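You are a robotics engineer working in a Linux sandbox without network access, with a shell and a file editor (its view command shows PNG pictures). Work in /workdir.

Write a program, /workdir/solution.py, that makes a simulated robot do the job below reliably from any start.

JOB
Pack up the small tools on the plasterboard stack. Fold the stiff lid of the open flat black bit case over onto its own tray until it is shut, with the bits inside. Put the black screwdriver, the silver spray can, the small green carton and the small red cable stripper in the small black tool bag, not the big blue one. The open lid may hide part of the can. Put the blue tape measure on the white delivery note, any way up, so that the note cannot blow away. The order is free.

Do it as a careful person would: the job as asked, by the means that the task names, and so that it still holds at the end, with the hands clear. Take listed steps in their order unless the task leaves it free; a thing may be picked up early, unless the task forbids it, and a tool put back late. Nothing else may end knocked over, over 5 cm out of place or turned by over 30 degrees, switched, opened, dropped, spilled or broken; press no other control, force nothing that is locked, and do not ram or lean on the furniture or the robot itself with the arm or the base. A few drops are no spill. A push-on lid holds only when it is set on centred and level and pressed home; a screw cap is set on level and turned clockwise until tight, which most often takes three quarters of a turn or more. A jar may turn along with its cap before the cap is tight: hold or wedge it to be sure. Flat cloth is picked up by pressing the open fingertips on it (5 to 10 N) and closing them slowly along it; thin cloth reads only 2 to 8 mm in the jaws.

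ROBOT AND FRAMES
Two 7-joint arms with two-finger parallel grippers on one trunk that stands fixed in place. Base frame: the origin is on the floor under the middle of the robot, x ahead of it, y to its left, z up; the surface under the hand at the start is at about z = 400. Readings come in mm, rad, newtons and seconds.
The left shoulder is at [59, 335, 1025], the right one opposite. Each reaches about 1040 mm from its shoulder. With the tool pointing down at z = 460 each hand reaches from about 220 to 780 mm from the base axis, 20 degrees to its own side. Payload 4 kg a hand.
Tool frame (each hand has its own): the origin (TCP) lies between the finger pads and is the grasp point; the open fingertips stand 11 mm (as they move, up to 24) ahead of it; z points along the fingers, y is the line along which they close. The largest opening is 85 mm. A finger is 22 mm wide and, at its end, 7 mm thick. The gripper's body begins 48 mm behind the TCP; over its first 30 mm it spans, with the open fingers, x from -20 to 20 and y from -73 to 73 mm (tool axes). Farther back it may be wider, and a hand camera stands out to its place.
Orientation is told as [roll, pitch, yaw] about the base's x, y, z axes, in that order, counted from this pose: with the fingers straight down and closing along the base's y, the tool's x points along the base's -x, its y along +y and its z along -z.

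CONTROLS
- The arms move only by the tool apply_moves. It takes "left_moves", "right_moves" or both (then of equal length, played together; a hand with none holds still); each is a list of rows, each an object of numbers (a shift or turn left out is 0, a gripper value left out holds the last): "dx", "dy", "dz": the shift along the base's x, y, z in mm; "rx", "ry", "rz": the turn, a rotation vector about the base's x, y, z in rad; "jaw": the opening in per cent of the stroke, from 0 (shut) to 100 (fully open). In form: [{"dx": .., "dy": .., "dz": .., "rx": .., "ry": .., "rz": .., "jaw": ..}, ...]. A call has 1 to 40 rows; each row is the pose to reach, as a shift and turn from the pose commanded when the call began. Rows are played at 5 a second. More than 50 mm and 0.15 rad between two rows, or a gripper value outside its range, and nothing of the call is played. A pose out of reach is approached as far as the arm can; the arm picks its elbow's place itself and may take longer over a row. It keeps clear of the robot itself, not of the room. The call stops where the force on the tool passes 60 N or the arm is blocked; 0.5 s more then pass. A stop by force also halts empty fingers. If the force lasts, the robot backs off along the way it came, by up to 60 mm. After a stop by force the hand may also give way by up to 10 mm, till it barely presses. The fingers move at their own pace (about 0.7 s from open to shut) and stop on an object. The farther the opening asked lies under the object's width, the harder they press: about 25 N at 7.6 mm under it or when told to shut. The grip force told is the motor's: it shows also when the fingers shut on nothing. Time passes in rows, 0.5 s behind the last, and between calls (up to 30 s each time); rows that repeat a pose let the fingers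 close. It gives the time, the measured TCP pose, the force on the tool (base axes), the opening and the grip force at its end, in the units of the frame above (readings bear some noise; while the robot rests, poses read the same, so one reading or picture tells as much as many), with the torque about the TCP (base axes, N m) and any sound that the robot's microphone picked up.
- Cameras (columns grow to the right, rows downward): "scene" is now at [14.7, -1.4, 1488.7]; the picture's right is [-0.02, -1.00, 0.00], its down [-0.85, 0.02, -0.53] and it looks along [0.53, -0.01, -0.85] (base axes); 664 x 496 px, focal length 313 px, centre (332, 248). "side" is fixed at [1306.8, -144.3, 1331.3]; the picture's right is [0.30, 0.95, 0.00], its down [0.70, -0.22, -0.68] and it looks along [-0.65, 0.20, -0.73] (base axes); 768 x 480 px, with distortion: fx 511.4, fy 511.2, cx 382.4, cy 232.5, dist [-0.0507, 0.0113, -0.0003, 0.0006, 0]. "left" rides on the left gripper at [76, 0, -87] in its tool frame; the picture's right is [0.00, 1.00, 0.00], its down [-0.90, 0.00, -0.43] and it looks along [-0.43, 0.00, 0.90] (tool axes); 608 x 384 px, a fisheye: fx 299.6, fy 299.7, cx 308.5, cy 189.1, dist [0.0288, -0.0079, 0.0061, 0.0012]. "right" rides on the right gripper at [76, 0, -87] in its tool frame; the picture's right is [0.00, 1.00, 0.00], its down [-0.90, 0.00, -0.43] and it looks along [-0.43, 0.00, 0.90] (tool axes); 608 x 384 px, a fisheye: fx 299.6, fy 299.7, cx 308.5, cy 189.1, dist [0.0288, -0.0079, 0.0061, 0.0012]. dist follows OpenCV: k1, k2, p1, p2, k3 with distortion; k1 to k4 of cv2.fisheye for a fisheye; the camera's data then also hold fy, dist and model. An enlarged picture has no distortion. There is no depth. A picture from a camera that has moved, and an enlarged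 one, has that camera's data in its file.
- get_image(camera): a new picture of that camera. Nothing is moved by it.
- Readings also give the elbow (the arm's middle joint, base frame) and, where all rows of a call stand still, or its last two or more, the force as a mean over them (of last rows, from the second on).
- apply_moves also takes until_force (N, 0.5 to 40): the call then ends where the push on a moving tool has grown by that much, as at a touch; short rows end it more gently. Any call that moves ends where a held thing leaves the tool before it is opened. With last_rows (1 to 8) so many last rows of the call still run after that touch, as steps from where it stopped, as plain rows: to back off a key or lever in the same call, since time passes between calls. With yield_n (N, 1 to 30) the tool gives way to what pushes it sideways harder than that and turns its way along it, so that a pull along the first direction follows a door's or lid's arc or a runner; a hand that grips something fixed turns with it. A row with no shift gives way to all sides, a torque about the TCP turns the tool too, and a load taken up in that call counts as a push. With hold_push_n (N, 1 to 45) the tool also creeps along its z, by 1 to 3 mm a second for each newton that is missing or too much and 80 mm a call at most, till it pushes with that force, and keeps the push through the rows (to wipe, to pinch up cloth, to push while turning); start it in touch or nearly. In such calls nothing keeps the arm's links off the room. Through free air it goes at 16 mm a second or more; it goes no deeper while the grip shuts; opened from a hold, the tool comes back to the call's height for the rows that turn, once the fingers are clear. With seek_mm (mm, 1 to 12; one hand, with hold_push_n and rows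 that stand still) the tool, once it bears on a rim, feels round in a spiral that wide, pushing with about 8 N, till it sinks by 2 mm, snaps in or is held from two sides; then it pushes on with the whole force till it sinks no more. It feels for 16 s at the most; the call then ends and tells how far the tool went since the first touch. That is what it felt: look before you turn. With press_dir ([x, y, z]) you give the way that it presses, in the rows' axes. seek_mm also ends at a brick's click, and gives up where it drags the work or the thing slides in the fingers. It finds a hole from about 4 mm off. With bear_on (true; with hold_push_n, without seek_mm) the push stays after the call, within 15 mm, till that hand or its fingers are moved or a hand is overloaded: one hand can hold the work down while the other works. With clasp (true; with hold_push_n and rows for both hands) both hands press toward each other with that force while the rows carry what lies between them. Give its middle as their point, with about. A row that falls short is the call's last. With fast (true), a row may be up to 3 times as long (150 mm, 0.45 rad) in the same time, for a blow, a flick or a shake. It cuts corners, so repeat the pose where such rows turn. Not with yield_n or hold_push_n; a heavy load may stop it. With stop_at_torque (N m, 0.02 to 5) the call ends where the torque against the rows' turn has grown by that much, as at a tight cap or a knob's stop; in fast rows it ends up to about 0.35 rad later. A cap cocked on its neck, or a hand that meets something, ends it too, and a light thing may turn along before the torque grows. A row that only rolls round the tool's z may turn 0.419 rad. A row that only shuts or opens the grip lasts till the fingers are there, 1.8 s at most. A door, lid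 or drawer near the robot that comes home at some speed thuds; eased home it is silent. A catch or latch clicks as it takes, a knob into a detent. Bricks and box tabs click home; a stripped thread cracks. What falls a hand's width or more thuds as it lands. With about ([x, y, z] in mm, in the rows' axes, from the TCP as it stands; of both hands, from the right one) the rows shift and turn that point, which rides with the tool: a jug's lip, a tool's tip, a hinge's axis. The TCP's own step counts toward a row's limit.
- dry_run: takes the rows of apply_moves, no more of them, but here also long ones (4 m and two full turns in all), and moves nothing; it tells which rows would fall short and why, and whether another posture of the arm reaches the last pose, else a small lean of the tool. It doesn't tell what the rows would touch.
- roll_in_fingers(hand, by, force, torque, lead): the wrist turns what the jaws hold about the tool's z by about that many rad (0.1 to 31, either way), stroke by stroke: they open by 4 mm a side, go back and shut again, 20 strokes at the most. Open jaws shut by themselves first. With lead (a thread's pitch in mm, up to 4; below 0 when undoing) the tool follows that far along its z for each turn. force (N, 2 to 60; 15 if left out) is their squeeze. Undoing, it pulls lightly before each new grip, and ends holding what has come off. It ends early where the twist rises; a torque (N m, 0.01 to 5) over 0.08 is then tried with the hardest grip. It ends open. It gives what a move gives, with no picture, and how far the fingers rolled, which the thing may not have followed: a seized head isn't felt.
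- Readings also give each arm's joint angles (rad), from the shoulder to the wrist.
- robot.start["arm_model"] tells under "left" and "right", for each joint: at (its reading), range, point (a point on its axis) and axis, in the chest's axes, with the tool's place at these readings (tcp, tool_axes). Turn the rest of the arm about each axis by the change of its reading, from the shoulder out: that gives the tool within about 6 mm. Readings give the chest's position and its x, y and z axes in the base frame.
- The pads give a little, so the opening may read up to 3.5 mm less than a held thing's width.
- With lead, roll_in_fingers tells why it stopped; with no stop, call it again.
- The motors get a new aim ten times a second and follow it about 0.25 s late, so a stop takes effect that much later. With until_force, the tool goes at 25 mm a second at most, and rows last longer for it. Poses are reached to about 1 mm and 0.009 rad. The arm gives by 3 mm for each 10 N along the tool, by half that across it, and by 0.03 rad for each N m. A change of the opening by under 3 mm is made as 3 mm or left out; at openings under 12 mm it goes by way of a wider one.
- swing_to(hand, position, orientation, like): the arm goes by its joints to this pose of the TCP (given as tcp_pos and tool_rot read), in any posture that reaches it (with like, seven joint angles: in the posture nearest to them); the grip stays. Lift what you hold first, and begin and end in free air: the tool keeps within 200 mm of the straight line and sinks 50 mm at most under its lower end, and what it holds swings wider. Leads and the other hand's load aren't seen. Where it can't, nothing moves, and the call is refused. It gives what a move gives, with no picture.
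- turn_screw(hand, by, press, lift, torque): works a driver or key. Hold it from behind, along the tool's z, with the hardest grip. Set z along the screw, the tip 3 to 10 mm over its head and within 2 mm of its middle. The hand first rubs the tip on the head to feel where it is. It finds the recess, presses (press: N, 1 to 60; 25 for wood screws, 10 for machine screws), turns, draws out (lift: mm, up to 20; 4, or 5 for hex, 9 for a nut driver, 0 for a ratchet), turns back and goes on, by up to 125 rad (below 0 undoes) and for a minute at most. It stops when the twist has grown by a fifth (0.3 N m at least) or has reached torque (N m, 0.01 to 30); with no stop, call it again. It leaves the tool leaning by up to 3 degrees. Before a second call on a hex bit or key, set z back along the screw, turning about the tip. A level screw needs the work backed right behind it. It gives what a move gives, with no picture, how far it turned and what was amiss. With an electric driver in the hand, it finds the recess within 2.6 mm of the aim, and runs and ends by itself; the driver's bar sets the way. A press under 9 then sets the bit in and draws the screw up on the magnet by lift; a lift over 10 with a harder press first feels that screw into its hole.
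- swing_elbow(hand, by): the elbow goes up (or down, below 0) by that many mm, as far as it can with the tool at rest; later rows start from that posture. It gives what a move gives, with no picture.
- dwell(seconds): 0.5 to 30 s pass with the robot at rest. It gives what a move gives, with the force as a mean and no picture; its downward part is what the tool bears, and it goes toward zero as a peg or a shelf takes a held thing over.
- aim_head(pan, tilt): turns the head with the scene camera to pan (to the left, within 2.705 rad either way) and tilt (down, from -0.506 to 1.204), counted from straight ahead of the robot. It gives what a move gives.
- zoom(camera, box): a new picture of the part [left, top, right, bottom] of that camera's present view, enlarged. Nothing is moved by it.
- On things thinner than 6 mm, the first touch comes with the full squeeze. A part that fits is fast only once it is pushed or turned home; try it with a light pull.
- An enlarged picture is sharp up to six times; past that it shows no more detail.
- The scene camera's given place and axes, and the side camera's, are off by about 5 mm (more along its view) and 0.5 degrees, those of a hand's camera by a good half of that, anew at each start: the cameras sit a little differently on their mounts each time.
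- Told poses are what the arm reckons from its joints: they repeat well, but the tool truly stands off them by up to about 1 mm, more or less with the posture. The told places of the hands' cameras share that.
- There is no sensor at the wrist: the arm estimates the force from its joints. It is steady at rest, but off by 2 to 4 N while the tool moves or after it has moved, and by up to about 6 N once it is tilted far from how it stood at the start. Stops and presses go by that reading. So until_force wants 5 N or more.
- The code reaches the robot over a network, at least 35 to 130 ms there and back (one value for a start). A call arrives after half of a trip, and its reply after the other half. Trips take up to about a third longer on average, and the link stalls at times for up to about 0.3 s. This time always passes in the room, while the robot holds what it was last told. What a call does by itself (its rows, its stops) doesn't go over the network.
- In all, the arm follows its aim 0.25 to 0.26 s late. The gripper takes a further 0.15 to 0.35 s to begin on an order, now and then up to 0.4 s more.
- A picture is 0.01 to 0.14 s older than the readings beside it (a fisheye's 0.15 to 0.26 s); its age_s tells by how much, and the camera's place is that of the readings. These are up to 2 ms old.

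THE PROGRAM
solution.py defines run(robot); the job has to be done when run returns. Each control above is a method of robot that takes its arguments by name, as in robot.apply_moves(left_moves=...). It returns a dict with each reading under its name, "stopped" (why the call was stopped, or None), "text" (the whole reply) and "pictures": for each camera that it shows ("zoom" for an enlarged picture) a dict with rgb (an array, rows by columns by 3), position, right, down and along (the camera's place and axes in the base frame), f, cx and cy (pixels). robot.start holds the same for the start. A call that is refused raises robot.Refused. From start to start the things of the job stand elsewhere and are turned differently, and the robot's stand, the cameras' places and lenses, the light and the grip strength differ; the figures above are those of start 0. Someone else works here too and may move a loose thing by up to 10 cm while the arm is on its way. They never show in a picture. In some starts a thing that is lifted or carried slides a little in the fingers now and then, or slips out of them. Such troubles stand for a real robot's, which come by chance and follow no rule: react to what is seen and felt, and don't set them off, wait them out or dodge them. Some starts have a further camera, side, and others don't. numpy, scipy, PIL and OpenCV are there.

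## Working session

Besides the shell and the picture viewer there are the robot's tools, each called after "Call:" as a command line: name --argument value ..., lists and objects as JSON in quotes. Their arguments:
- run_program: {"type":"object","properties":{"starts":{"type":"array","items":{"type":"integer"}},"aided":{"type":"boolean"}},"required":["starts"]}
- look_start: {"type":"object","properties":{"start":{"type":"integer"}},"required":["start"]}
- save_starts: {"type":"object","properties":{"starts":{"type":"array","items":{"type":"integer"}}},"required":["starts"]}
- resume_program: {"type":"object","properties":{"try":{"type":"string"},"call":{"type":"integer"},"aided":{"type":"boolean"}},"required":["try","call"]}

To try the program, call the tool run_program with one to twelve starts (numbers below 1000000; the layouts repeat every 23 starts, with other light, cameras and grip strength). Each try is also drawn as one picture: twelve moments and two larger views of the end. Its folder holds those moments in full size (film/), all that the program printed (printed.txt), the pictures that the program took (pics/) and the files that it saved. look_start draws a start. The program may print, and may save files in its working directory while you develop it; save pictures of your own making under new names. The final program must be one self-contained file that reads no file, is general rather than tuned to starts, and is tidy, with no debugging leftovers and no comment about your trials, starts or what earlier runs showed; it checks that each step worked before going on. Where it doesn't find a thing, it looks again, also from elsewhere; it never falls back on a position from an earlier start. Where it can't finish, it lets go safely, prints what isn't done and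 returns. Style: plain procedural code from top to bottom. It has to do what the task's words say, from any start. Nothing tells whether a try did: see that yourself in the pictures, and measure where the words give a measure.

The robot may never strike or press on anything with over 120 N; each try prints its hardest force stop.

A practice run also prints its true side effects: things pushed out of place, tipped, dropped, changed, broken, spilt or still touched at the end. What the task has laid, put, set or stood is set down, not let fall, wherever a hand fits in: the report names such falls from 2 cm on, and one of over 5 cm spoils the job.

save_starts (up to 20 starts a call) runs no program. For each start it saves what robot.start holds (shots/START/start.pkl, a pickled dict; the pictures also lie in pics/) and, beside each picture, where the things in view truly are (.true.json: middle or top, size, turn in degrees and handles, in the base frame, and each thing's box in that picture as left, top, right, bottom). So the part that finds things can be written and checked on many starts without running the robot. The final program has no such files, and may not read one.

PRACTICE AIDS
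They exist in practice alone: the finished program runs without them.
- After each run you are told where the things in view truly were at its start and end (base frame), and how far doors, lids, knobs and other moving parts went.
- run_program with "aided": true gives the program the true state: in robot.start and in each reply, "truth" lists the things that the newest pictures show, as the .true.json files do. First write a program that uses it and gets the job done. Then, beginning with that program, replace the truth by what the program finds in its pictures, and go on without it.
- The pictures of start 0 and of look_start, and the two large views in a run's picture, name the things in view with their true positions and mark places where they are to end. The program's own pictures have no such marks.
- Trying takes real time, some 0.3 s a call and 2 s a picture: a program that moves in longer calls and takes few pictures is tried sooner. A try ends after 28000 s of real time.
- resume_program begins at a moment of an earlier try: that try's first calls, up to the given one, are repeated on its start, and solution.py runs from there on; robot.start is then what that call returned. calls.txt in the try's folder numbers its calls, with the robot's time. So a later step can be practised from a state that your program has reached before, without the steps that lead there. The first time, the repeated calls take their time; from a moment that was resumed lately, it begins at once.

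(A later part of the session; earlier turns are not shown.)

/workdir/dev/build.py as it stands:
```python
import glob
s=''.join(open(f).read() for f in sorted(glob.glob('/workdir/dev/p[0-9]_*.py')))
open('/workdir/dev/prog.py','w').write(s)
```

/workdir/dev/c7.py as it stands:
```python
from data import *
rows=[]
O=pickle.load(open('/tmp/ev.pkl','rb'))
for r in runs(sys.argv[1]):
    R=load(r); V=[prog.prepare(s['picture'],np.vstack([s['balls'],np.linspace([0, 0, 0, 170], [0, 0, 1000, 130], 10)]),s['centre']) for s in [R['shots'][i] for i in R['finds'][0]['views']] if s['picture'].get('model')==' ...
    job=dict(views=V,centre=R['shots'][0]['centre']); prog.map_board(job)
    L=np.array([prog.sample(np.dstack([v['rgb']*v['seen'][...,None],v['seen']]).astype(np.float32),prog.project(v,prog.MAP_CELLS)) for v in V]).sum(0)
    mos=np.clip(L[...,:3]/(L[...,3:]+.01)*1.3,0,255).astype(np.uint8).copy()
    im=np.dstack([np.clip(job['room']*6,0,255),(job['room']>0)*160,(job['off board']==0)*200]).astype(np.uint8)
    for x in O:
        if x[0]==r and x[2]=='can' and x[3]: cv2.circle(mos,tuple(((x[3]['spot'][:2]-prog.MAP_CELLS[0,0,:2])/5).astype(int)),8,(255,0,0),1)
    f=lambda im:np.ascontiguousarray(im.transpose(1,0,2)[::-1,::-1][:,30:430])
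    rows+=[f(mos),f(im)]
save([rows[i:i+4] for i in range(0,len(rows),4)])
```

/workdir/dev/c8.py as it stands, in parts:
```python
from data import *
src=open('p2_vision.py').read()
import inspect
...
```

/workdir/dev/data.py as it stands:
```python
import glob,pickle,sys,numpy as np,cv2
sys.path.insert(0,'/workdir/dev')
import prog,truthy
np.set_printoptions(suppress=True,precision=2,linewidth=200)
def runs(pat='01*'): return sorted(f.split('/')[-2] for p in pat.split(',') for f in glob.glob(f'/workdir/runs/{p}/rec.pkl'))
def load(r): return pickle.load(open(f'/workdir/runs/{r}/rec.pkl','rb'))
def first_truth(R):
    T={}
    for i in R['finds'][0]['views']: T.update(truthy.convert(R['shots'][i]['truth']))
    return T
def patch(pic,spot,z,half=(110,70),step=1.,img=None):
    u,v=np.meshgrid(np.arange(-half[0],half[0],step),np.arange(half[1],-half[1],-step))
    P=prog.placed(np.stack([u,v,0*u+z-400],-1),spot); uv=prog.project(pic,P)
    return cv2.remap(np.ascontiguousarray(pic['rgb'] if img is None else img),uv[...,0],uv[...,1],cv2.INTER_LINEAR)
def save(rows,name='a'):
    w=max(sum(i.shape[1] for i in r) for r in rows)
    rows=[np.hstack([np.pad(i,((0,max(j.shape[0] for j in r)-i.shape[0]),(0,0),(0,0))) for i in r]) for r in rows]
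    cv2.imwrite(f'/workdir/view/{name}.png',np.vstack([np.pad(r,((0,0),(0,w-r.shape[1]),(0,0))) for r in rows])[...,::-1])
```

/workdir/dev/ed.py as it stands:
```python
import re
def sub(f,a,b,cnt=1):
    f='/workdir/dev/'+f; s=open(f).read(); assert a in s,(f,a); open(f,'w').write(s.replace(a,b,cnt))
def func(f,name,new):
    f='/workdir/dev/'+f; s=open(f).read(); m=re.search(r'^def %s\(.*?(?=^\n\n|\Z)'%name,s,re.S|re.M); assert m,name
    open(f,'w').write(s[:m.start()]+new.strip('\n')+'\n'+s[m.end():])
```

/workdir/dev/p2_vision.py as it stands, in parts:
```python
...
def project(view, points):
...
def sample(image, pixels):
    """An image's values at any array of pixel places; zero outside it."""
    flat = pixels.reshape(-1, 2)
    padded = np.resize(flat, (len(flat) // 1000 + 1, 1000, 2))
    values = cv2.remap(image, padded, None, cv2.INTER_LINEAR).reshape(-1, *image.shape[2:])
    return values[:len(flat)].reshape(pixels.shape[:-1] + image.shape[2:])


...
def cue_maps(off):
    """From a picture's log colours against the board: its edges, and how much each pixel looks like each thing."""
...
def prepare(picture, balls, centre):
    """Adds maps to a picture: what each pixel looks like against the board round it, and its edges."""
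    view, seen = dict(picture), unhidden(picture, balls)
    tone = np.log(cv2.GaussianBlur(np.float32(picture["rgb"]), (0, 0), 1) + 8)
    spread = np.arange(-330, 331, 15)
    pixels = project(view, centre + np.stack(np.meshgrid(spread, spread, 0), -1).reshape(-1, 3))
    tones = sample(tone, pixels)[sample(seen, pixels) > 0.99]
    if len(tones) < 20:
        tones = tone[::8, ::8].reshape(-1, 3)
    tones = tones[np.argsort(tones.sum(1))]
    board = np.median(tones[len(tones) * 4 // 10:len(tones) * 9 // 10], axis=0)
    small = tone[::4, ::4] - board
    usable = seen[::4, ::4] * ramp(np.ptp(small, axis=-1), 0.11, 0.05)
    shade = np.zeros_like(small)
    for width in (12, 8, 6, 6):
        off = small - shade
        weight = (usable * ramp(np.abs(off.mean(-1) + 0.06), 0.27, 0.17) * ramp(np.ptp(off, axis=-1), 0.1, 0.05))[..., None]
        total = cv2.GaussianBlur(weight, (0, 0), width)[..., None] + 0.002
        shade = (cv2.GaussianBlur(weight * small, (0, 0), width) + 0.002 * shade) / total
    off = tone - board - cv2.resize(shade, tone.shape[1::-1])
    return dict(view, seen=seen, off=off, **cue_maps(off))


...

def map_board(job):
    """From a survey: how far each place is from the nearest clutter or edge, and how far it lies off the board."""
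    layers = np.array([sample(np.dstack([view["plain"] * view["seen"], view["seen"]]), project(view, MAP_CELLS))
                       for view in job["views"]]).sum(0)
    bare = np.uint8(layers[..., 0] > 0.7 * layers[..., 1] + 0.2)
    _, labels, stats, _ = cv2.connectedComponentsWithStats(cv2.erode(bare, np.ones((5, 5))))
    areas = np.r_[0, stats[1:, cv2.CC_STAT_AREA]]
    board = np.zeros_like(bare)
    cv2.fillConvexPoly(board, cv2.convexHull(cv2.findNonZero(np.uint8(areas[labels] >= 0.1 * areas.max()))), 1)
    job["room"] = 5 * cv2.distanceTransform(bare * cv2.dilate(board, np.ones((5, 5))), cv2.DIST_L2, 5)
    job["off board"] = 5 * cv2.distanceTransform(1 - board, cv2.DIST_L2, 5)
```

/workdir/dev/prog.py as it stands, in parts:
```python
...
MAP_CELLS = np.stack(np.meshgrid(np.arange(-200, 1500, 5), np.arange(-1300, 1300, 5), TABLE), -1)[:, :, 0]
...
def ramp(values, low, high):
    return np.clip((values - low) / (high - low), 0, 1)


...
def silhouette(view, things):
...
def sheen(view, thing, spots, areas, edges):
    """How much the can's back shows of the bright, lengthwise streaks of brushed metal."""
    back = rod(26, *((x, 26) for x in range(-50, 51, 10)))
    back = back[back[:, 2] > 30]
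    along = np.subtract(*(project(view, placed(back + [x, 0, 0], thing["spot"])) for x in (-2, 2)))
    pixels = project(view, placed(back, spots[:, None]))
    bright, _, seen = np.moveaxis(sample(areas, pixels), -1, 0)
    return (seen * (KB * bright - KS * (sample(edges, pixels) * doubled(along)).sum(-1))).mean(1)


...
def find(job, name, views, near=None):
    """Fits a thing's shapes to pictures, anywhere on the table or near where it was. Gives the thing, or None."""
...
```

View /workdir/view/a.png

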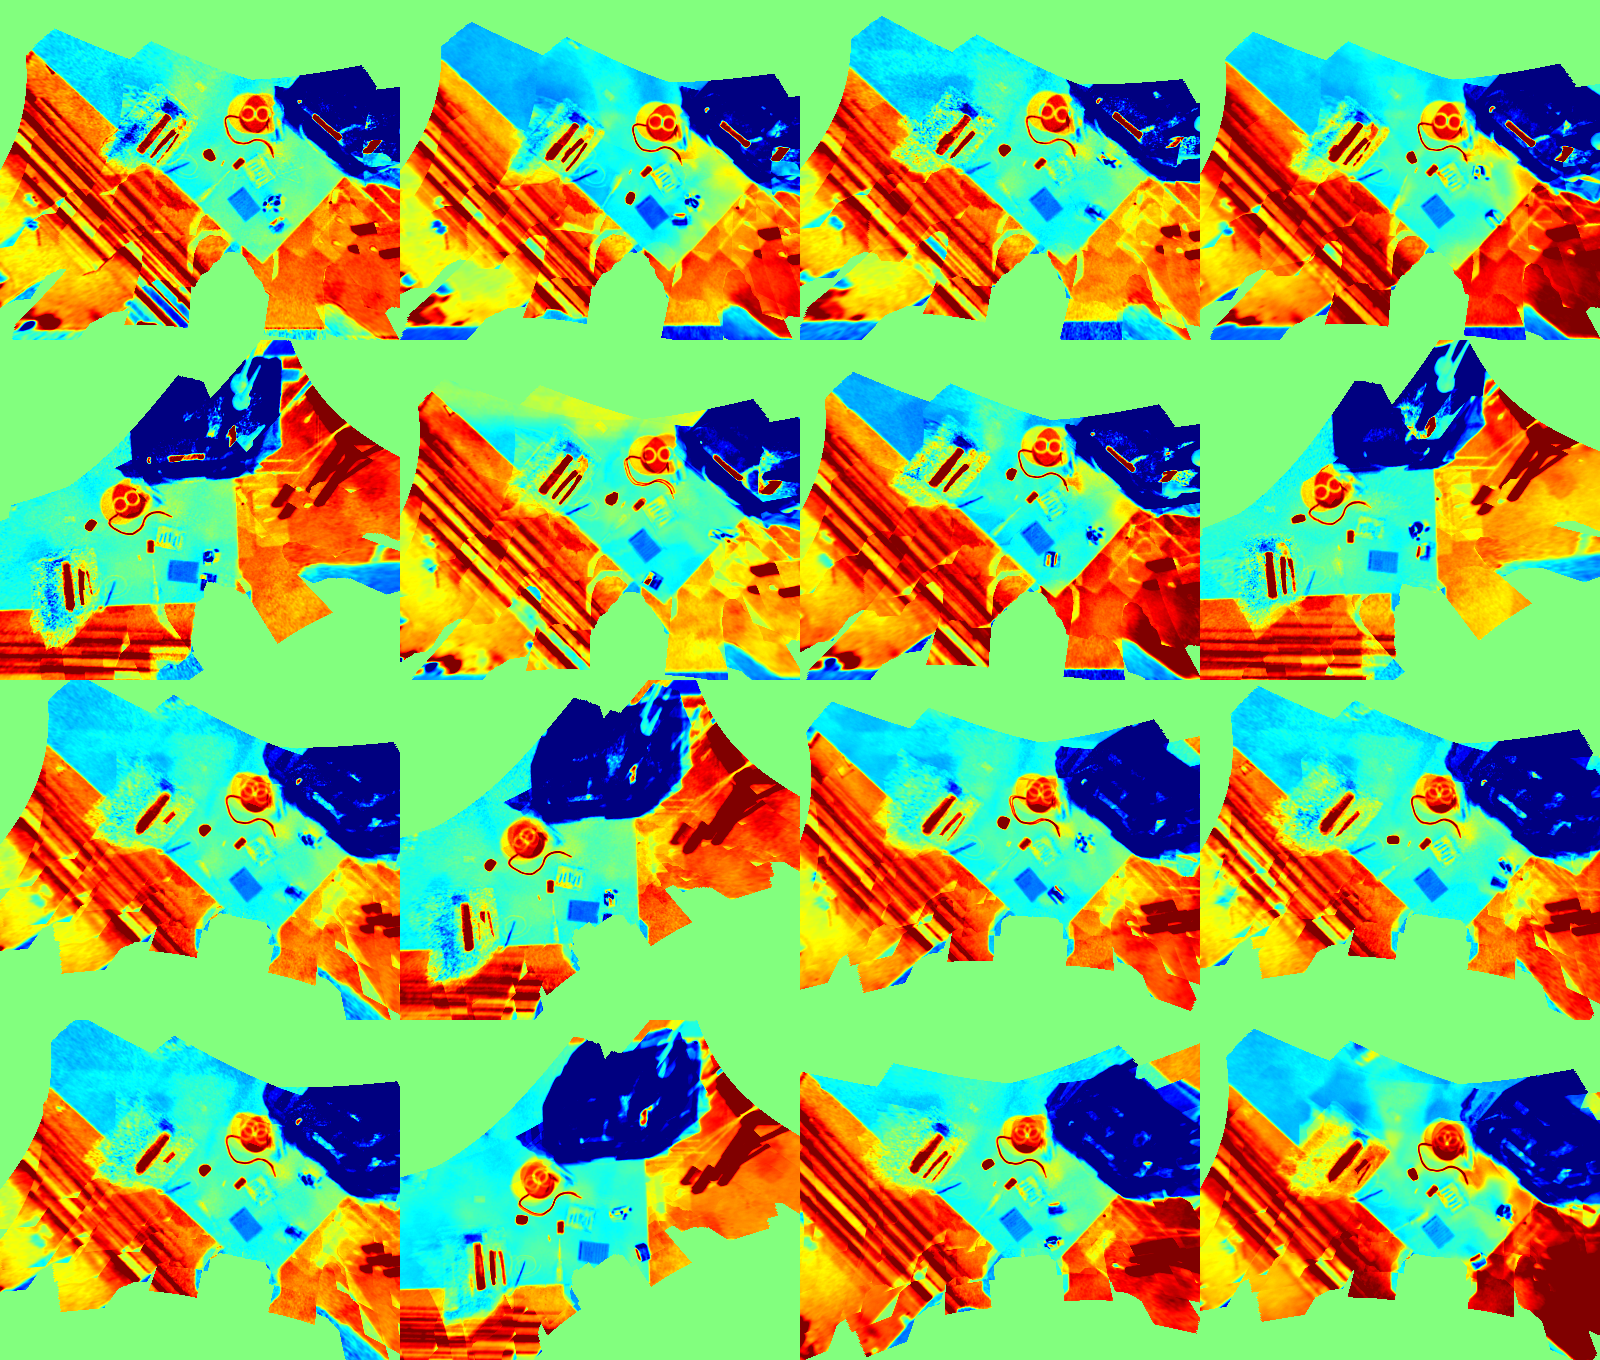

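```bash
cd /workdir/dev; cat > e6.py <<'E'
from ed import *
V='p2_vision.py'
sub(V,"    return dict(view, seen=seen, off=off, **cue_maps(off))","    return dict(view, seen=seen, warmth=(tone - board) @ np.float32([1.03, 0.03, -0.97]), **cue_maps(off))")
func(V,'map_board','''def map_board(job):
    """From a survey: how far each place is from the nearest clutter or edge, and how far it lies off the grey board."""
    layers = [np.dstack([view["plain"], view["warmth"], np.ones_like(view["seen"])]) * view["seen"][..., None]
              for view in job["views"]]
    plain, warmth, seen = np.moveaxis(sum(sample(layer, project(view, MAP_CELLS))
                                          for layer, view in zip(layers, job["views"])), -1, 0)
    bare = np.uint8(plain > 0.7 * seen + 0.2)
    labels = cv2.connectedComponents(cv2.erode(bare, np.ones((5, 5))))[1]
    areas = np.bincount(labels.ravel()) * (np.bincount(labels.ravel(), (warmth - 0.035 * seen).ravel()) < 0)
    areas[0] = 0
    board = np.zeros_like(bare)
    cv2.fillConvexPoly(board, cv2.convexHull(cv2.findNonZero(np.uint8(areas[labels] >= 0.04 * areas.max()))), 1)
    job["room"] = 5 * cv2.distanceTransform(bare * cv2.dilate(board, np.ones((5, 5))), cv2.DIST_L2, 5)
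    job["off board"] = 5 * cv2.distanceTransform(1 - board, cv2.DIST_L2, 5)
''')
E
python3 e6.py; python3 build.py; python3 c7.py '011*,012*,013*'; python3 -c "
import cv2; im=cv2.imread('/workdir/view/a.png'); import numpy as np
h=im.shape[0]//2; cv2.imwrite('/workdir/view/a.png',cv2.resize(np.hstack([im[:h],im[h:]]),None,fx=.55,fy=.55,interpolation=cv2.INTER_AREA))"
```

```text
(no output)
```

View /workdir/view/a.png

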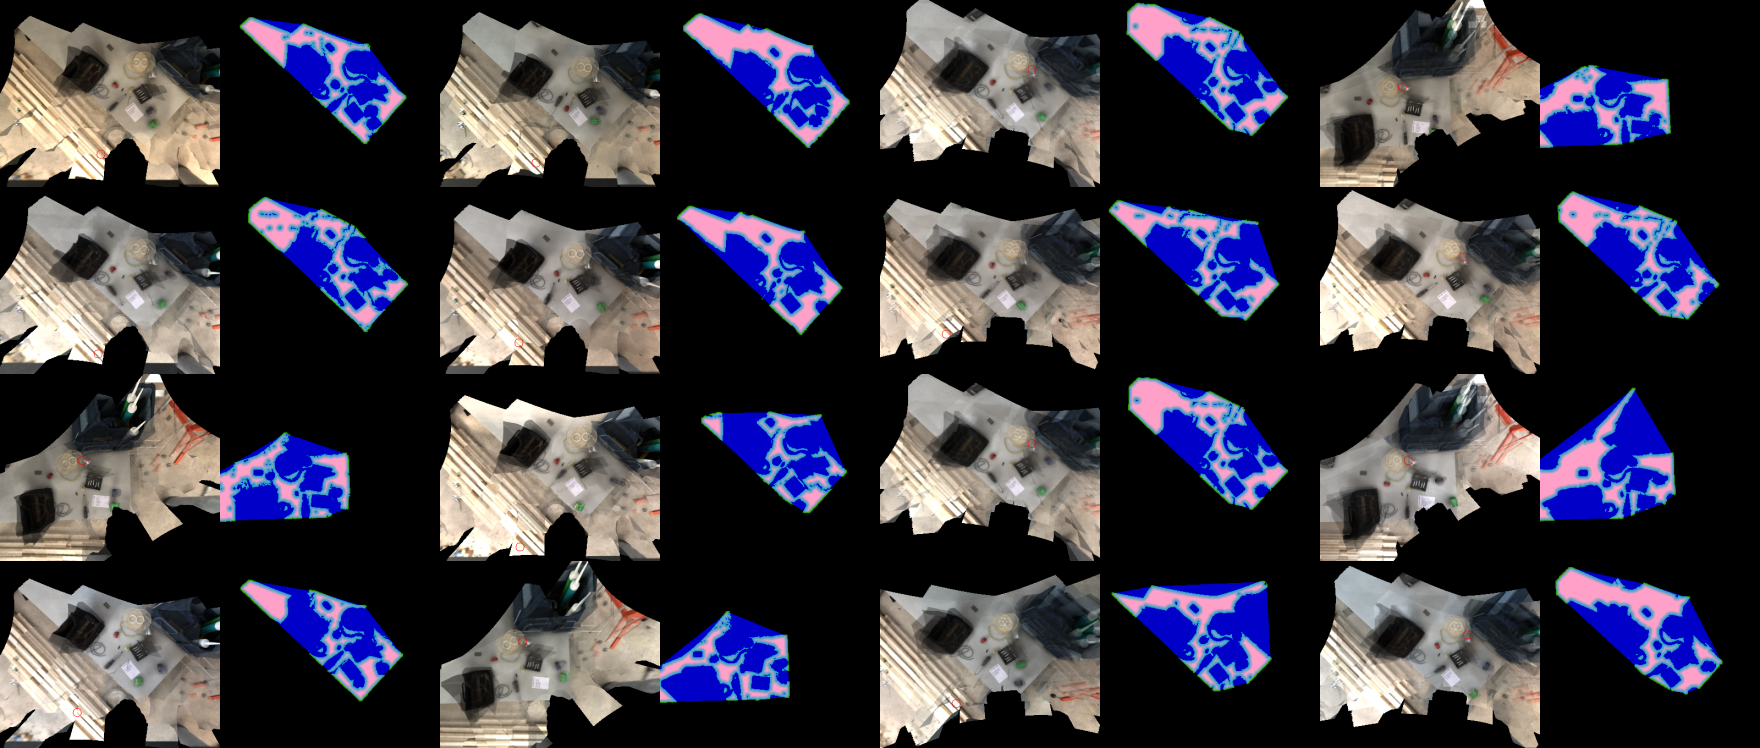

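```bash
cd /workdir/dev; grep -n "for out, aside" -A2 old/p3_plan.py | head; for X in 'KB=.3;KS=.3' 'KB=0;KS=.3' 'KB=0;KS=0' 'KB=.15;KS=.6'; do echo $X; X=$X python3 ev.py survey can '01[123]*'; done
```

```text
KB=.3;KS=.3
     can 011_start11 0 [-16.  -2.   2.   0.] 0.27
     can 011_start12 0 [-12. -10.  11.   0.] 0.31
     can 011_start13 0 [-10.   7.   8.   0.] 0.3
     can 011_start14 0 [-16.   2.  -7.   0.] 0.27
     can 011_start15 0 [-15.  -9.  11.   0.] 0.34
     can 011_start16 0 [-324. -582.   12.    0.] 0.39
KB=0;KS=.3
     can 011_start11 0 [-16.  -2.   2.   0.] 0.26
     can 011_start12 0 [-12. -10.  10.   0.] 0.3
     can 011_start13 0 [-19.   9.  -7.   0.] 0.26
     can 011_start14 0 [-17.   2.  -7.   0.] 0.25
     can 011_start15 0 [-15.  -9.  11.   0.] 0.31
     can 011_start16 0 [-14.  -3. 180.   0.] 0.26
KB=0;KS=0
     can 011_start11 0 [ -0. -44.  45.   0.] 0.17
     can 011_start12 0 [-11. -15.  16.   0.] 0.21
     can 011_start13 0 [ -1. -29.  41.   0.] 0.18
     can 011_start14 0 [-12. -34.  26.   0.] 0.17
     can 011_start15 0 [ -8. -26.  29.   0.] 0.23
     can 011_start16 0 [ -1. -37.  42.   0.] 0.18
KB=.15;KS=.6
     can 011_start11 0 [-15.  -2.   2.   0.] 0.36
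     can 011_start12 0 [-12. -10.  10.   0.] 0.4
     can 011_start13 0 [-19.   8.  -7.   0.] 0.37
     can 011_start14 0 [-16.   2.  -8.   0.] 0.36
     can 011_start15 0 [-15.  -9.  11.   0.] 0.42
     can 011_start16 0 [ -11.   -4. -176.    0.] 0.4
```

```bash
cd /workdir/dev; cat > pe.py <<'E'
import pickle,sys,numpy as np
np.set_printoptions(suppress=True,precision=2,linewidth=200)
O=pickle.load(open('/tmp/ev.pkl','rb')); last=None
for x in O:
    if x[2]==sys.argv[1]:
        if x[0]!=last: print('\n',x[0],end=' '); last=x[0]
        print(x[1],None if x[4] is None else x[4].round().astype(int).tolist(),x[3] and round(float(x[3]['score']),2),end=' | ')
E
X='KB=.15;KS=.3' python3 ev.py near can '01[123]*' | head -1; python3 pe.py can
cat > c9.py <<'E'
from data import *
rows=[]
for r in runs(sys.argv[1]):
    R=load(r); row=[]; done=set()
    for f in R['finds'][10:]:
        if f['name']=='can' and f['near'] and f['truth'] and len(row)<6:
            p=R['shots'][f['views'][0]]['picture']; t=f['truth']
            im=patch(p,t['spot'],426,(110,60),.8).copy()
            for u in(-67,50,68): cv2.line(im,(int((u+110)/.8),0),(int((u+110)/.8),12),(255,0,0),1)
            for v in(-26,26): cv2.line(im,(0,int((60-v)/.8)),(12,int((60-v)/.8)),(255,0,0),1)
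            cv2.putText(im,f"{f['views'][0]} z{p['position'][2]:.0f}",(150,12),0,.4,(255,255,0))
            row.append(im)
    if row: rows.append(row)
save(rows)
E
python3 c9.py '012*,013*,011_start1[12]'
```

```text
can         35/68 mean [0.7 0.4 0.3] sd [2.1 3.4 2.4] score [0.23 0.26 0.3 ] cpu 0.3

 011_start11 36 [0, -3, 0, 0] 0.26 | 37 [-11, -3, -1, 0] 0.25 | 38 [2, -2, -3, 0] 0.25 | 39 [-4, -1, -2, 0] 0.3 | 40 [-16, -8, -1, 0] 0.28 | 
 011_start12 21 [-14, 6, -3, 0] 0.29 | 22 [-12, -1, 0, 0] 0.26 | 23 [2, -1, 1, 0] 0.31 | 24 [1, 7, -4, 0] 0.35 | 25 [5, 6, 0, 0] 0.33 | 
 011_start13 91 [-3, 2, 1, 0] 0.32 | 92 [-1, 1, 2, 0] 0.28 | 93 [-4, 11, 3, 0] 0.37 | 94 [0, 5, 3, 0] 0.35 | 95 [3, 6, 4, 0] 0.33 | 
 011_start14 22 [-2, -1, 0, 0] 0.3 | 23 [-1, -1, -1, 0] 0.28 | 24 [-1, 3, -2, 0] 0.3 | 25 [1, -1, -1, 0] 0.32 | 26 [2, -2, -1, 0] 0.3 | 
 011_start15 26 [1, -1, 2, 0] 0.26 | 27 [2, 8, -5, 0] 0.26 | 
 011_start16 22 [4, -4, 3, 0] 0.35 | 23 [4, -3, 0, 0] 0.33 | 24 [6, -6, 4, 0] 0.32 | 25 [4, 10, -5, 0] 0.34 | 26 [0, 7, 0, 0] 0.36 | 
 011_start17 22 [0, -2, 0, 0] 0.28 | 23 [2, -4, 3, 0] 0.23 | 24 [1, 7, -4, 0] 0.22 | 25 [3, 8, -7, 0] 0.32 | 26 [3, 6, -6, 0] 0.32 | 
 011_start18 22 [1, 11, -7, 0] 0.3 | 23 [3, 10, -7, 0] 0.27 | 
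 012_start13 66 [-16, 4, -6, 0] 0.31 | 67 [-2, 2, 0, 0] 0.27 | 74 [-15, 2, 0, 0] 0.34 | 75 [0, 2, 1, 0] 0.28 | 76 [-14, 9, -1, 0] 0.33 | 
 012_start15 23 [-16, 4, -1, 0] 0.27 | 24 [0, 6, -5, 0] 0.24 | 
 012_start19 23 [-17, -1, 0, 0] 0.28 | 24 [1, -3, 1, 0] 0.29 | 25 [-1, -1, -1, 0] 0.32 | 26 [3, 10, 4, 0] 0.36 | 27 [2, 11, 5, 0] 0.42 | 
 012_start20 23 [0, 1, 0, 0] 0.27 | 24 [1, -1, 1, 0] 0.27 | 25 [-2, 7, 2, 0] 0.39 | 26 [-2, 9, 0, 0] 0.35 | 27 [-5, 8, 2, 0] 0.31 | 
 013_start13 30 [-17, 2, -6, 0] 0.27 | 31 [0, 2, 0, 0] 0.26 | 32 [-5, 11, 2, 0] 0.35 | 33 [-4, 10, 1, 0] 0.34 | 34 [-4, 8, 1, 0] 0.31 | 
 013_start2 22 [-14, 0, -6, 0] 0.31 | 23 [-2, -2, -1, 0] 0.31 | 
 013_start21 23 [-13, 7, -17, 0] 0.28 | 24 [1, -3, 0, 0] 0.3 | 25 [0, 1, -4, 0] 0.36 | 26 [-17, 5, -4, 0] 0.33 | 27 [-17, 2, 0, 0] 0.32 | 
 013_start22 23 [-14, 1, -6, 0] 0.31 | 24 [0, 7, -6, 0] 0.25 | 25 [2, 6, 4, 0] 0.31 | 26 [1, 6, 6, 0] 0.33 | 27 [2, -1, -1, 0] 0.31 | 
```

View /workdir/view/a.png

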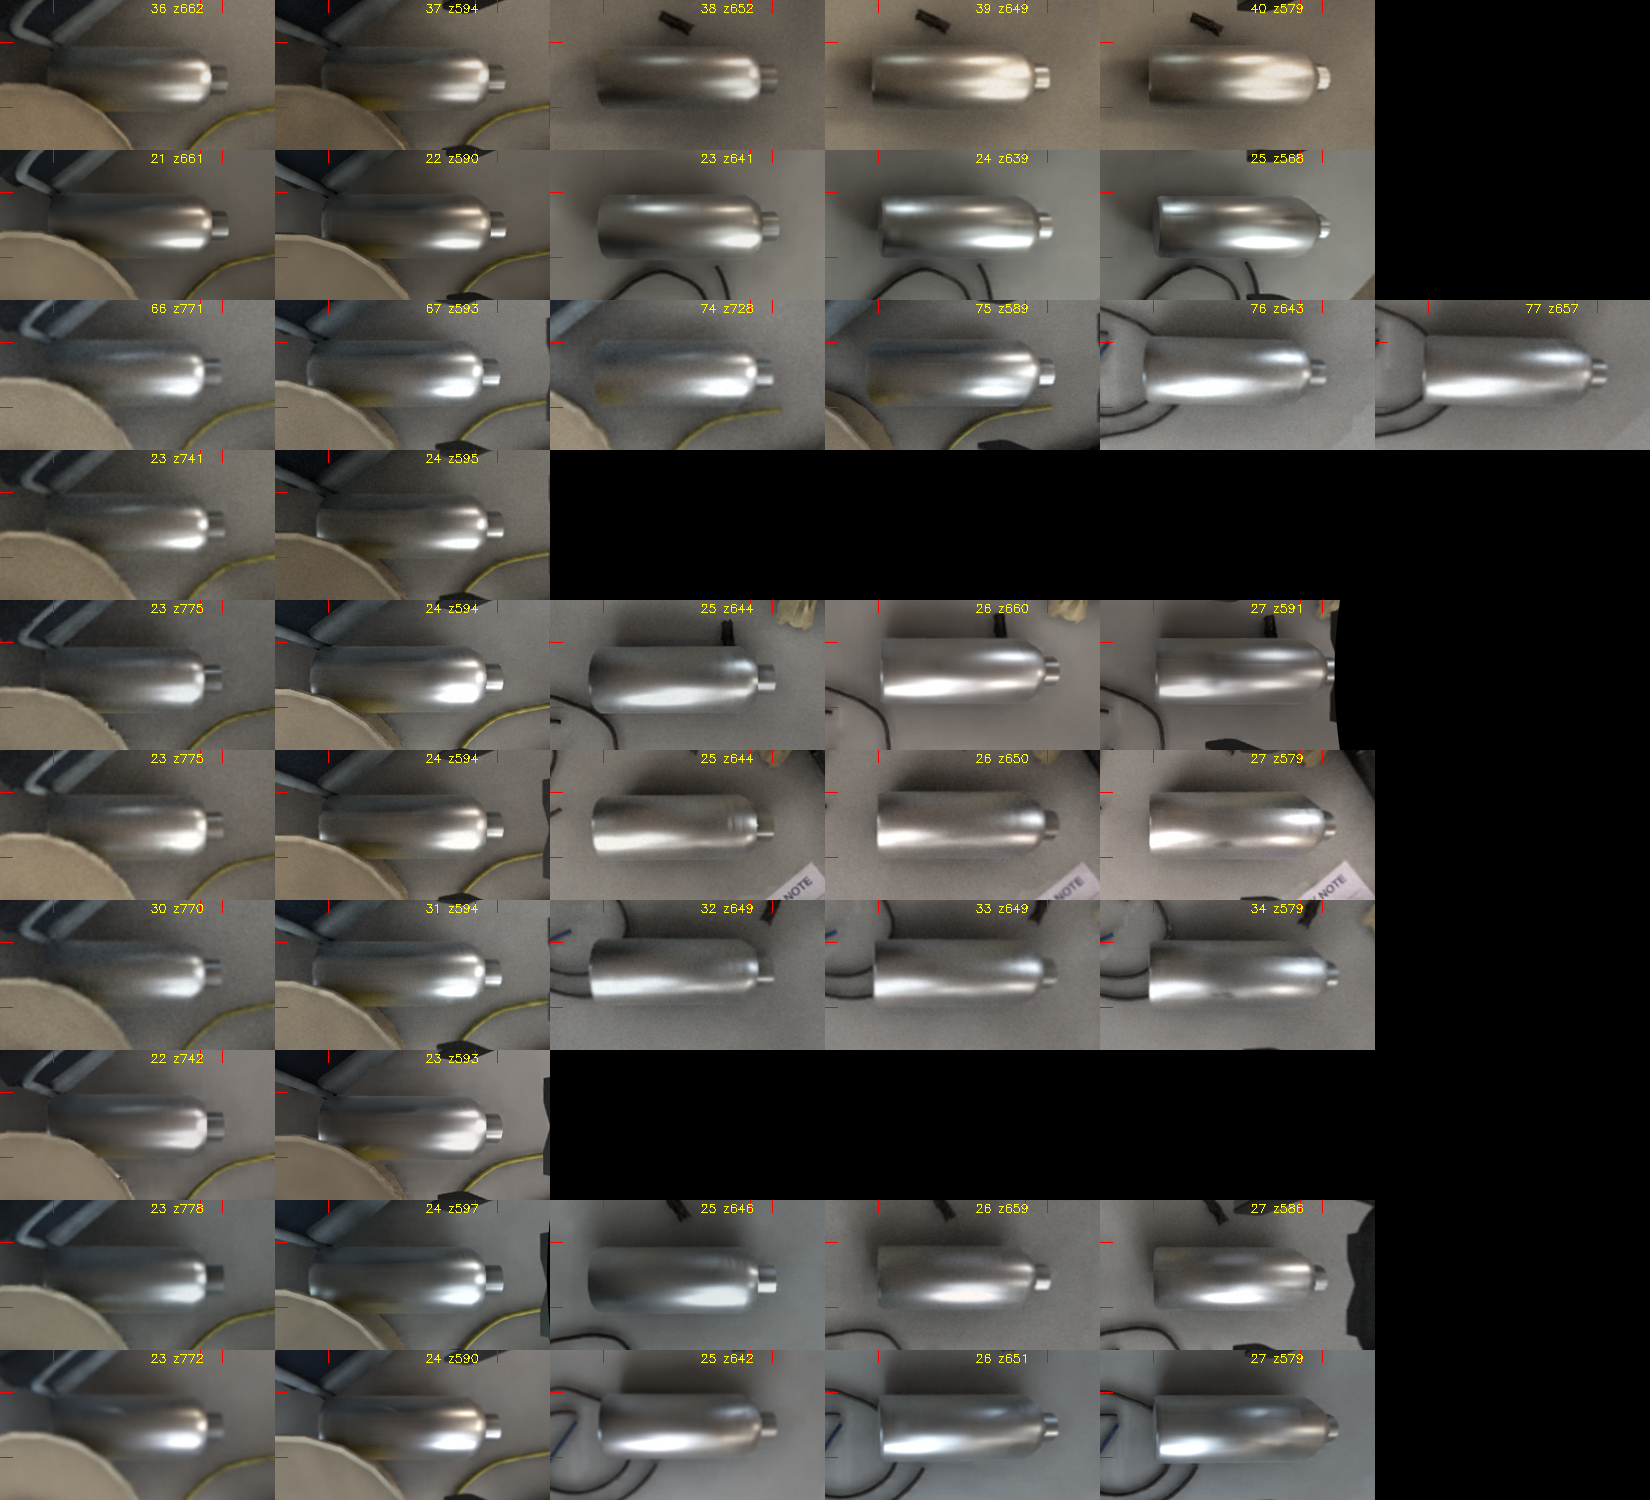

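```bash
cd /workdir/dev; sed -i 's/e\[~far,3\].min()/e[~far,3].min(initial=9)/' k1.py; time python3 k1.py 'KI=0!' 'KI=0,KN=.1' 'KI=0,KN=.1,hp=1' 'KI=0,KN=.1,hp=1,eps=.006' 'KI=0,KN=.1,hp=1,eps=.006,hs=2' 'KI=0,KN=.1,eps=.006' 2>&1 | grep -v -i warn | cut -c1-200
```

```text
  out+=f"  | ok {ok.sum()}/{len(e)} far {far.sum()} rms {np.sqrt((e[~far,:3]**2).mean(0)).round(1)} min {e[~far,3].min(initial=9):.2f}"
  ret = um.true_divide(
{'KI': 0}  | ok 0/16 far 16 rms [nan nan nan] min 9.00  | ok 67/84 far 0 rms [2.5 3.5 1.9] min 0.18
    010_start10 18 [ 2.93 -6.23  2.46  0.24]
    010_start10 20 [-0.74 -5.49  2.55  0.27]
    010_start7 22 [-3.31  7.69  2.27  0.23]
    010_start7 23 [0.01 6.19 2.55 0.23]
    011_start11 0 [ -16.9    -4.57 -176.27    0.18]
    011_start12 0 [-179.95 -760.21   37.27    0.21]
    011_start12 24 [ 1.41  6.36 -2.3   0.24]
    011_start13 0 [  -5.56    9.23 -178.81    0.2 ]
    011_start13 94 [-0.04  4.27  5.66  0.21]
    011_start13 95 [1.33 4.03 5.09 0.21]
    011_start14 0 [  39.72   -1.96 -179.52    0.18]
    011_start14 26 [-0.29 -5.35 -0.22  0.26]
    011_start15 0 [ -18.31   -7.57 -173.72    0.2 ]
    011_start16 0 [ -10.95   -2.95 -179.52    0.19]
    011_start16 24 [ 6.25 -6.83  3.54  0.28]
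    011_start17 0 [59.41 -2.32 -1.64  0.15]
    011_start18 0 [  -5.92    0.45 -179.09    0.2 ]
    012_start13 0 [-12.67   6.42 174.4    0.18]
    012_start15 0 [ -15.2    -8.23 -171.6     0.19]
    012_start19 0 [-13.79   1.63 170.72   0.17]
    012_start19 23 [-1.94 -6.06  4.07  0.18]
    012_start20 0 [-18.33   1.6  177.37   0.19]
    012_start20 25 [-2.62  6.81  2.55  0.23]
    012_start20 27 [-3.63  5.87 -0.28  0.21]
    013_start13 0 [-210.44 -638.88  139.3     0.18]
    013_start13 32 [-2.47 10.03  3.27  0.2 ]
    013_start13 33 [-4.64  8.85 -0.13  0.19]
    013_start13 34 [-4.17  5.23  2.99  0.2 ]
    013_start2 0 [ -13.67   -2.77 -175.27    0.19]
    013_start21 0 [ -3.71  -2.82 179.63   0.23]
    013_start21 23 [-0.59 -6.24  3.73  0.21]
    013_start21 25 [-1.71 -6.82 -3.82  0.23]
    013_start22 0 [  -4.95   -1.98 -177.82    0.2 ]
{'KI': 0, 'KN': 0.1}  | ok 14/16 far 2 rms [3.4 4.  4.7] min 0.20  | ok 73/84 far 2 rms [3.  3.1 1.7] min 0.19
{'KI': 0, 'KN': 0.1, 'hp': 1}  | ok 16/16 far 0 rms [3.6 4.8 4.6] min 0.17  | ok 81/84 far 0 rms [2.3 2.3 1.4] min 0.12
{'KI': 0, 'KN': 0.1, 'hp': 1, 'eps': 0.006}  | ok 15/16 far 1 rms [3.3 5.6 4.3] min 0.19  | ok 81/84 far 0 rms [2.3 2.4 1.6] min 0.14
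{'KI': 0, 'KN': 0.1, 'hp': 1, 'eps': 0.006, 'hs': 2}  | ok 15/16 far 1 rms [3.3 4.5 4.4] min 0.18  | ok 81/84 far 0 rms [2.2 2.3 1.4] min 0.11
{'KI': 0, 'KN': 0.1, 'eps': 0.006}  | ok 14/16 far 2 rms [3.5 4.1 4.7] min 0.20  | ok 71/84 far 3 rms [2.4 3.1 2.2] min 0.19
real	2m36.783s
user	4m48.399s
sys	0m2.620s
```

```bash
cd /workdir/dev; sed -i 's/^D=dict.*/D=dict(KB=.15,KS=.3,KN=.1,KI=0,KO=1,E0=.3,rx=55,rz=9,hp=1,hs=3,dil=5,eps=.012)/' k1.py
python3 - <<'E'
import re
s=open('/workdir/dev/k1.py').read()
s=s.replace("    return np.r_[ev.err(t,c['truth'])[:3],t['score']] if t else np.array([999,999,180,0])",
"""    f=None
    if P.get('ab'):
        j=dict(c['job'],things=dict(c['job']['things'],can2=c['truth'])); f=prog.find(j,'can',[dict(v,edges=sharp(v,v['off'])) for v in c['views']],near)
    return np.r_[ev.err(t,c['truth'])[:3],t['score'],f['score'] if f else 0] if t else np.array([999,999,180,0,0])""")
s=s.replace("""min {e[~far,3].min(initial=9):.2f}\"""","""sc {np.percentile(e[~far,3],[0,10,50])} false {np.percentile(e[:,4],[50,90,100])}\"""")
open('/workdir/dev/k1.py','w').write(s)
E
time python3 k1.py 'ab=1!' 'ab=1,KB=.3' 'ab=1,KS=.5' 'ab=1,KN=.06' 'ab=1,E0=.6' 'ab=1,hp=.8' 'ab=1,KI=.2' 'ab=1,eps=.02'  2>&1 | cut -c1-250
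```

```text
{'ab': 1}  | ok 16/16 far 0 rms [3.6 4.8 4.6] sc [0.17 0.19 0.22] false [0.1  0.2  0.21]  | ok 81/84 far 0 rms [2.3 2.3 1.4] sc [0.12 0.19 0.23] false [0.1  0.16 0.2 ]
    011_start12 0 [ 0.19 -7.78  5.01  0.22  0.21]
    011_start13 0 [-2.37  7.19 -6.73  0.19  0.12]
    011_start14 0 [-5.4   0.13 -9.42  0.21  0.19]
    011_start15 0 [-2.42 -6.06  3.45  0.23  0.09]
    011_start16 0 [ 3.67 -6.53 -4.76  0.18  0.02]
    012_start13 0 [-6.04  6.6  -3.76  0.21  0.14]
    012_start13 66 [-3.28  1.46 -5.54  0.23  0.1 ]
    012_start19 0 [-1.16 -1.49 -8.58  0.17  0.07]
    012_start19 23 [-2.67 -6.05  4.02  0.23  0.11]
    012_start19 25 [-0.86 -5.22  3.5   0.23  0.17]
    012_start20 0 [-4.35 -7.98 -1.22  0.22  0.2 ]
    013_start13 0 [-6.04  6.6  -4.19  0.19  0.2 ]
{'ab': 1, 'KB': 0.3}  | ok 15/16 far 1 rms [3.4 5.7 4.2] sc [0.2  0.21 0.23] false [0.13 0.2  0.22]  | ok 80/84 far 0 rms [2.4 2.3 1.6] sc [0.15 0.21 0.25] false [0.1  0.16 0.26]
{'ab': 1, 'KS': 0.5}  | ok 11/16 far 5 rms [3.2 3.6 4.3] sc [0.25 0.26 0.28] false [0.17 0.27 0.31]  | ok 78/84 far 0 rms [2.5 2.5 2. ] sc [0.15 0.22 0.27] false [0.14 0.2  0.29]
{'ab': 1, 'KN': 0.06}  | ok 10/16 far 6 rms [3.  4.5 4.3] sc [0.17 0.18 0.19] false [0.1  0.19 0.2 ]  | ok 80/84 far 0 rms [2.3 2.4 1.8] sc [0.12 0.17 0.21] false [0.1  0.15 0.19]
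{'ab': 1, 'E0': 0.6}  | ok 14/16 far 2 rms [3.5 4.8 3.6] sc [0.2  0.2  0.23] false [0.12 0.2  0.21]  | ok 82/84 far 0 rms [2.4 2.2 1.1] sc [0.14 0.2  0.25] false [0.11 0.16 0.25]
{'ab': 1, 'hp': 0.8}  | ok 15/16 far 1 rms [4.2 4.  4. ] sc [0.17 0.19 0.22] false [0.09 0.19 0.22]  | ok 79/84 far 0 rms [2.5 2.4 1.6] sc [0.11 0.2  0.23] false [0.1  0.16 0.19]
{'ab': 1, 'KI': 0.2}  | ok 16/16 far 0 rms [4.3 5.  4. ] sc [0.19 0.19 0.22] false [0.12 0.2  0.22]  | ok 81/84 far 0 rms [2.4 2.2 1.4] sc [0.13 0.19 0.24] false [0.11 0.16 0.21]
{'ab': 1, 'eps': 0.02}  | ok 15/16 far 1 rms [3.2 4.3 4.3] sc [0.16 0.17 0.2 ] false [0.09 0.19 0.2 ]  | ok 82/84 far 0 rms [2.5 2.2 1.3] sc [0.1  0.15 0.19] false [0.07 0.14 0.18]
real	5m21.563s
user	10m0.881s
sys	0m3.712s
```

```bash
cd /workdir/dev; cat > k2.py <<'E'
from k1 import *
def two(i):
    P.update(D); c=C[i]; V=[dict(v,edges=sharp(v,v['off'])) for v in c['views']]
    g=np.random.default_rng(i); near=c['near'] and dict(c['near'],spot=c['near']['spot']+g.normal(0,[7,7,.1]))
    j=dict(c['job'],things=dict(c['job']['things'],can2=c['truth'])); f=prog.find(j,'can',V,near)
    t=prog.find(c['job'],'can',V,near)
    out=[]
    for x in (f,t):
        if not x: out.append((0,None)); continue
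        v=min(V,key=lambda v:np.linalg.norm(v['position'][:2]-x['spot'][:2]))
        im=patch(v,x['spot'],426,(110,70),1).copy(); cv2.rectangle(im,(43,44),(178,96),(255,0,0)); cv2.putText(im,f"{c['run'][:3]}.{c['run'][9:]} {c['id']} {x['score']:.2f}",(5,12),0,.45,(255,255,0))
        out.append((x['score'],im))
    return out
with mp.Pool(2) as p: O=p.map(two,range(len(C)))
F=[o[0][1] for o in sorted(O,key=lambda o:-o[0][0])[:28]]; T=[o[1][1] for o in sorted(O,key=lambda o:o[1][0])[:14]]
A=F+T; save([A[i:i+7] for i in range(0,42,7)])
E
python3 k2.py
```

```text
(no output)
```

View /workdir/view/a.png

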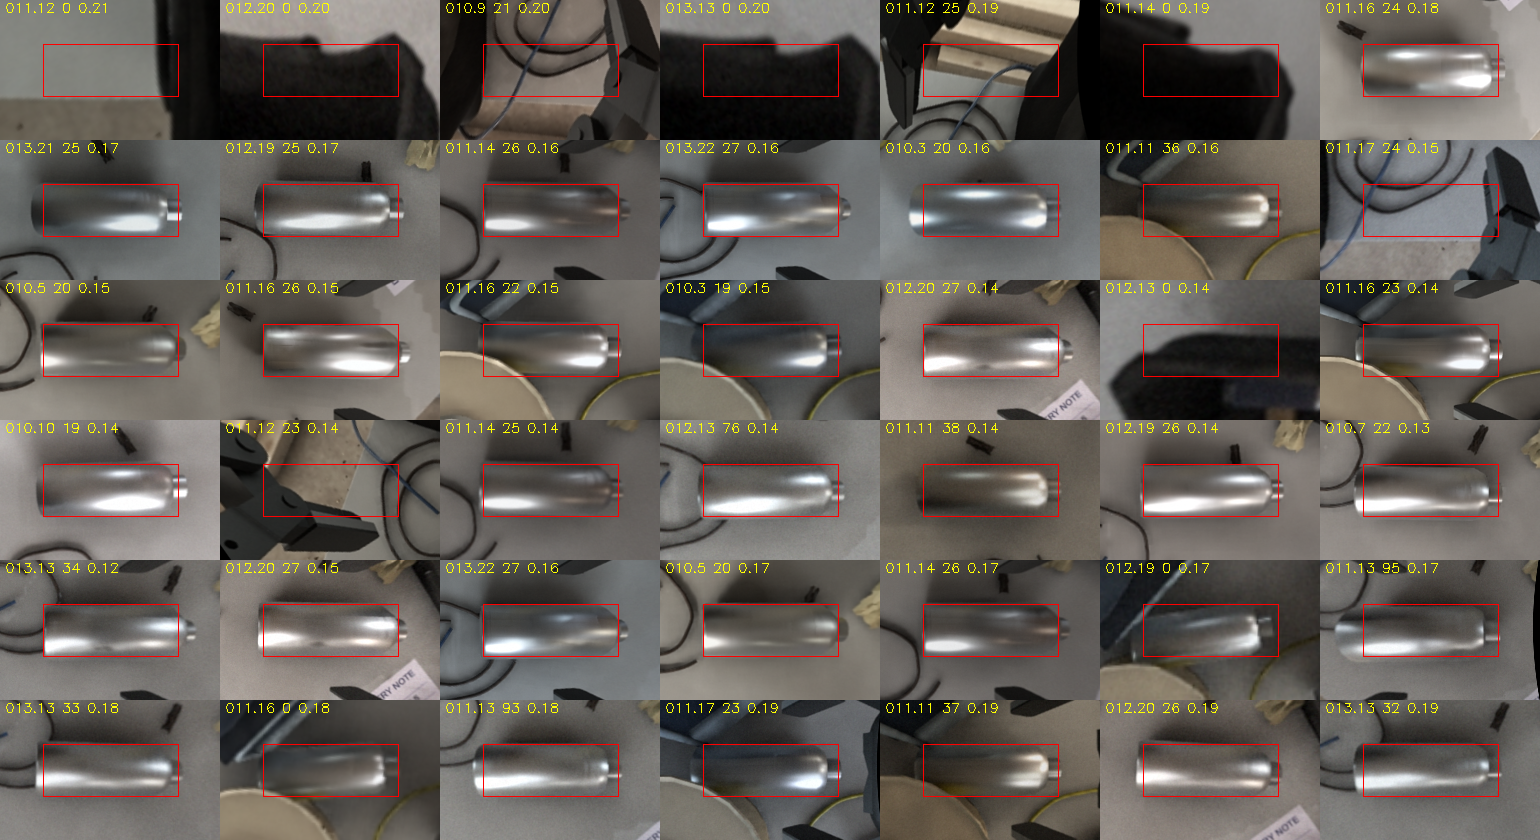

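```bash
cd /workdir/dev; python3 - <<'E'
s=open('/workdir/dev/k1.py').read()
s=s.replace("bright, _, seen = np.moveaxis","bright, plain, seen = np.moveaxis")
s=s.replace("return (seen*bright).mean(1),","return (seen*(P['KB']*bright-P['KP']*plain)).mean(1)+P['KM']*((seen*bright).max(1)-seen.mean(1)),")
s=s.replace("return P['KB']*b-","return b-")
s=s.replace("D=dict(KB=.15,","D=dict(KP=0,KM=0,lo=.12,hi=.55,KB=.15,")
s=s.replace("[dict(v,edges=sharp(v,v['off'])) for v in c['views']]","V")
s=s.replace("    g=np.random.default_rng(i); near","    V=[dict(v,edges=sharp(v,v['off']),cues=dict(can=ramp(np.ptp(v['off'],axis=-1),.16,.08)*ramp(v['off'].mean(-1),P['lo'],P['hi']))) for v in c['views']]\n    g=np.random.default_rng(i); near")
s=s.replace("f=prog.find(j,'can',V,near)","f=prog.find(j,'can',[dict(v,seen=v['seen']*(1-cv2.dilate(silhouette(v,[c['truth']]),np.ones((21,21))))) for v in V],near)")
open('/workdir/dev/k1.py','w').write(s)
E
time python3 k1.py 'ab=1' 'ab=1,lo=.3,hi=.8' 'ab=1,KP=.15' 'ab=1,KM=.1' 'ab=1,KM=.1,lo=.3,hi=.8' 'ab=1,KM=.15,lo=.3,hi=.8,KP=.1,E0=.5'  2>&1 | cut -c1-250
```

```text
{'ab': 1}  | ok 16/16 far 0 rms [3.6 4.8 4.6] sc [0.17 0.19 0.22] false [0.1  0.2  0.21]  | ok 81/84 far 0 rms [2.3 2.3 1.4] sc [0.12 0.19 0.23] false [0.04 0.08 0.2 ]
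{'ab': 1, 'lo': 0.3, 'hi': 0.8}  | ok 16/16 far 0 rms [3.5 4.7 5.4] sc [0.16 0.18 0.21] false [0.   0.08 0.16]  | ok 79/84 far 1 rms [2.4 2.4 1.3] sc [0.15 0.18 0.22] false [0.04 0.07 0.25]
{'ab': 1, 'KP': 0.15}  | ok 16/16 far 0 rms [3.5 4.6 4.4] sc [0.16 0.17 0.2 ] false [0.11 0.17 0.2 ]  | ok 77/84 far 1 rms [2.4 2.6 1.4] sc [0.07 0.13 0.17] false [0.02 0.04 0.19]
{'ab': 1, 'KM': 0.1}  | ok 14/16 far 2 rms [3.8 6.2 6. ] sc [0.2  0.21 0.24] false [0.13 0.21 0.34]  | ok 79/84 far 0 rms [2.4 2.6 2.1] sc [0.12 0.19 0.23] false [0.02 0.08 0.31]
{'ab': 1, 'KM': 0.1, 'lo': 0.3, 'hi': 0.8}  | ok 14/16 far 2 rms [3.6 6.4 4.9] sc [0.15 0.18 0.2 ] false [0.   0.08 0.11]  | ok 77/84 far 1 rms [2.3 2.6 1.6] sc [0.11 0.17 0.22] false [0.02 0.03 0.26]
{'ab': 1, 'KM': 0.15, 'lo': 0.3, 'hi': 0.8, 'KP': 0.1, 'E0': 0.5}  | ok 14/16 far 2 rms [3.4 7.2 4.7] sc [0.13 0.17 0.2 ] false [0.   0.09 0.14]  | ok 78/84 far 2 rms [2.3 2.4 1.6] sc [0.06 0.15 0.2 ] false [0.01 0.03 0.32]
real	3m45.950s
user	6m57.731s
sys	0m3.425s
```

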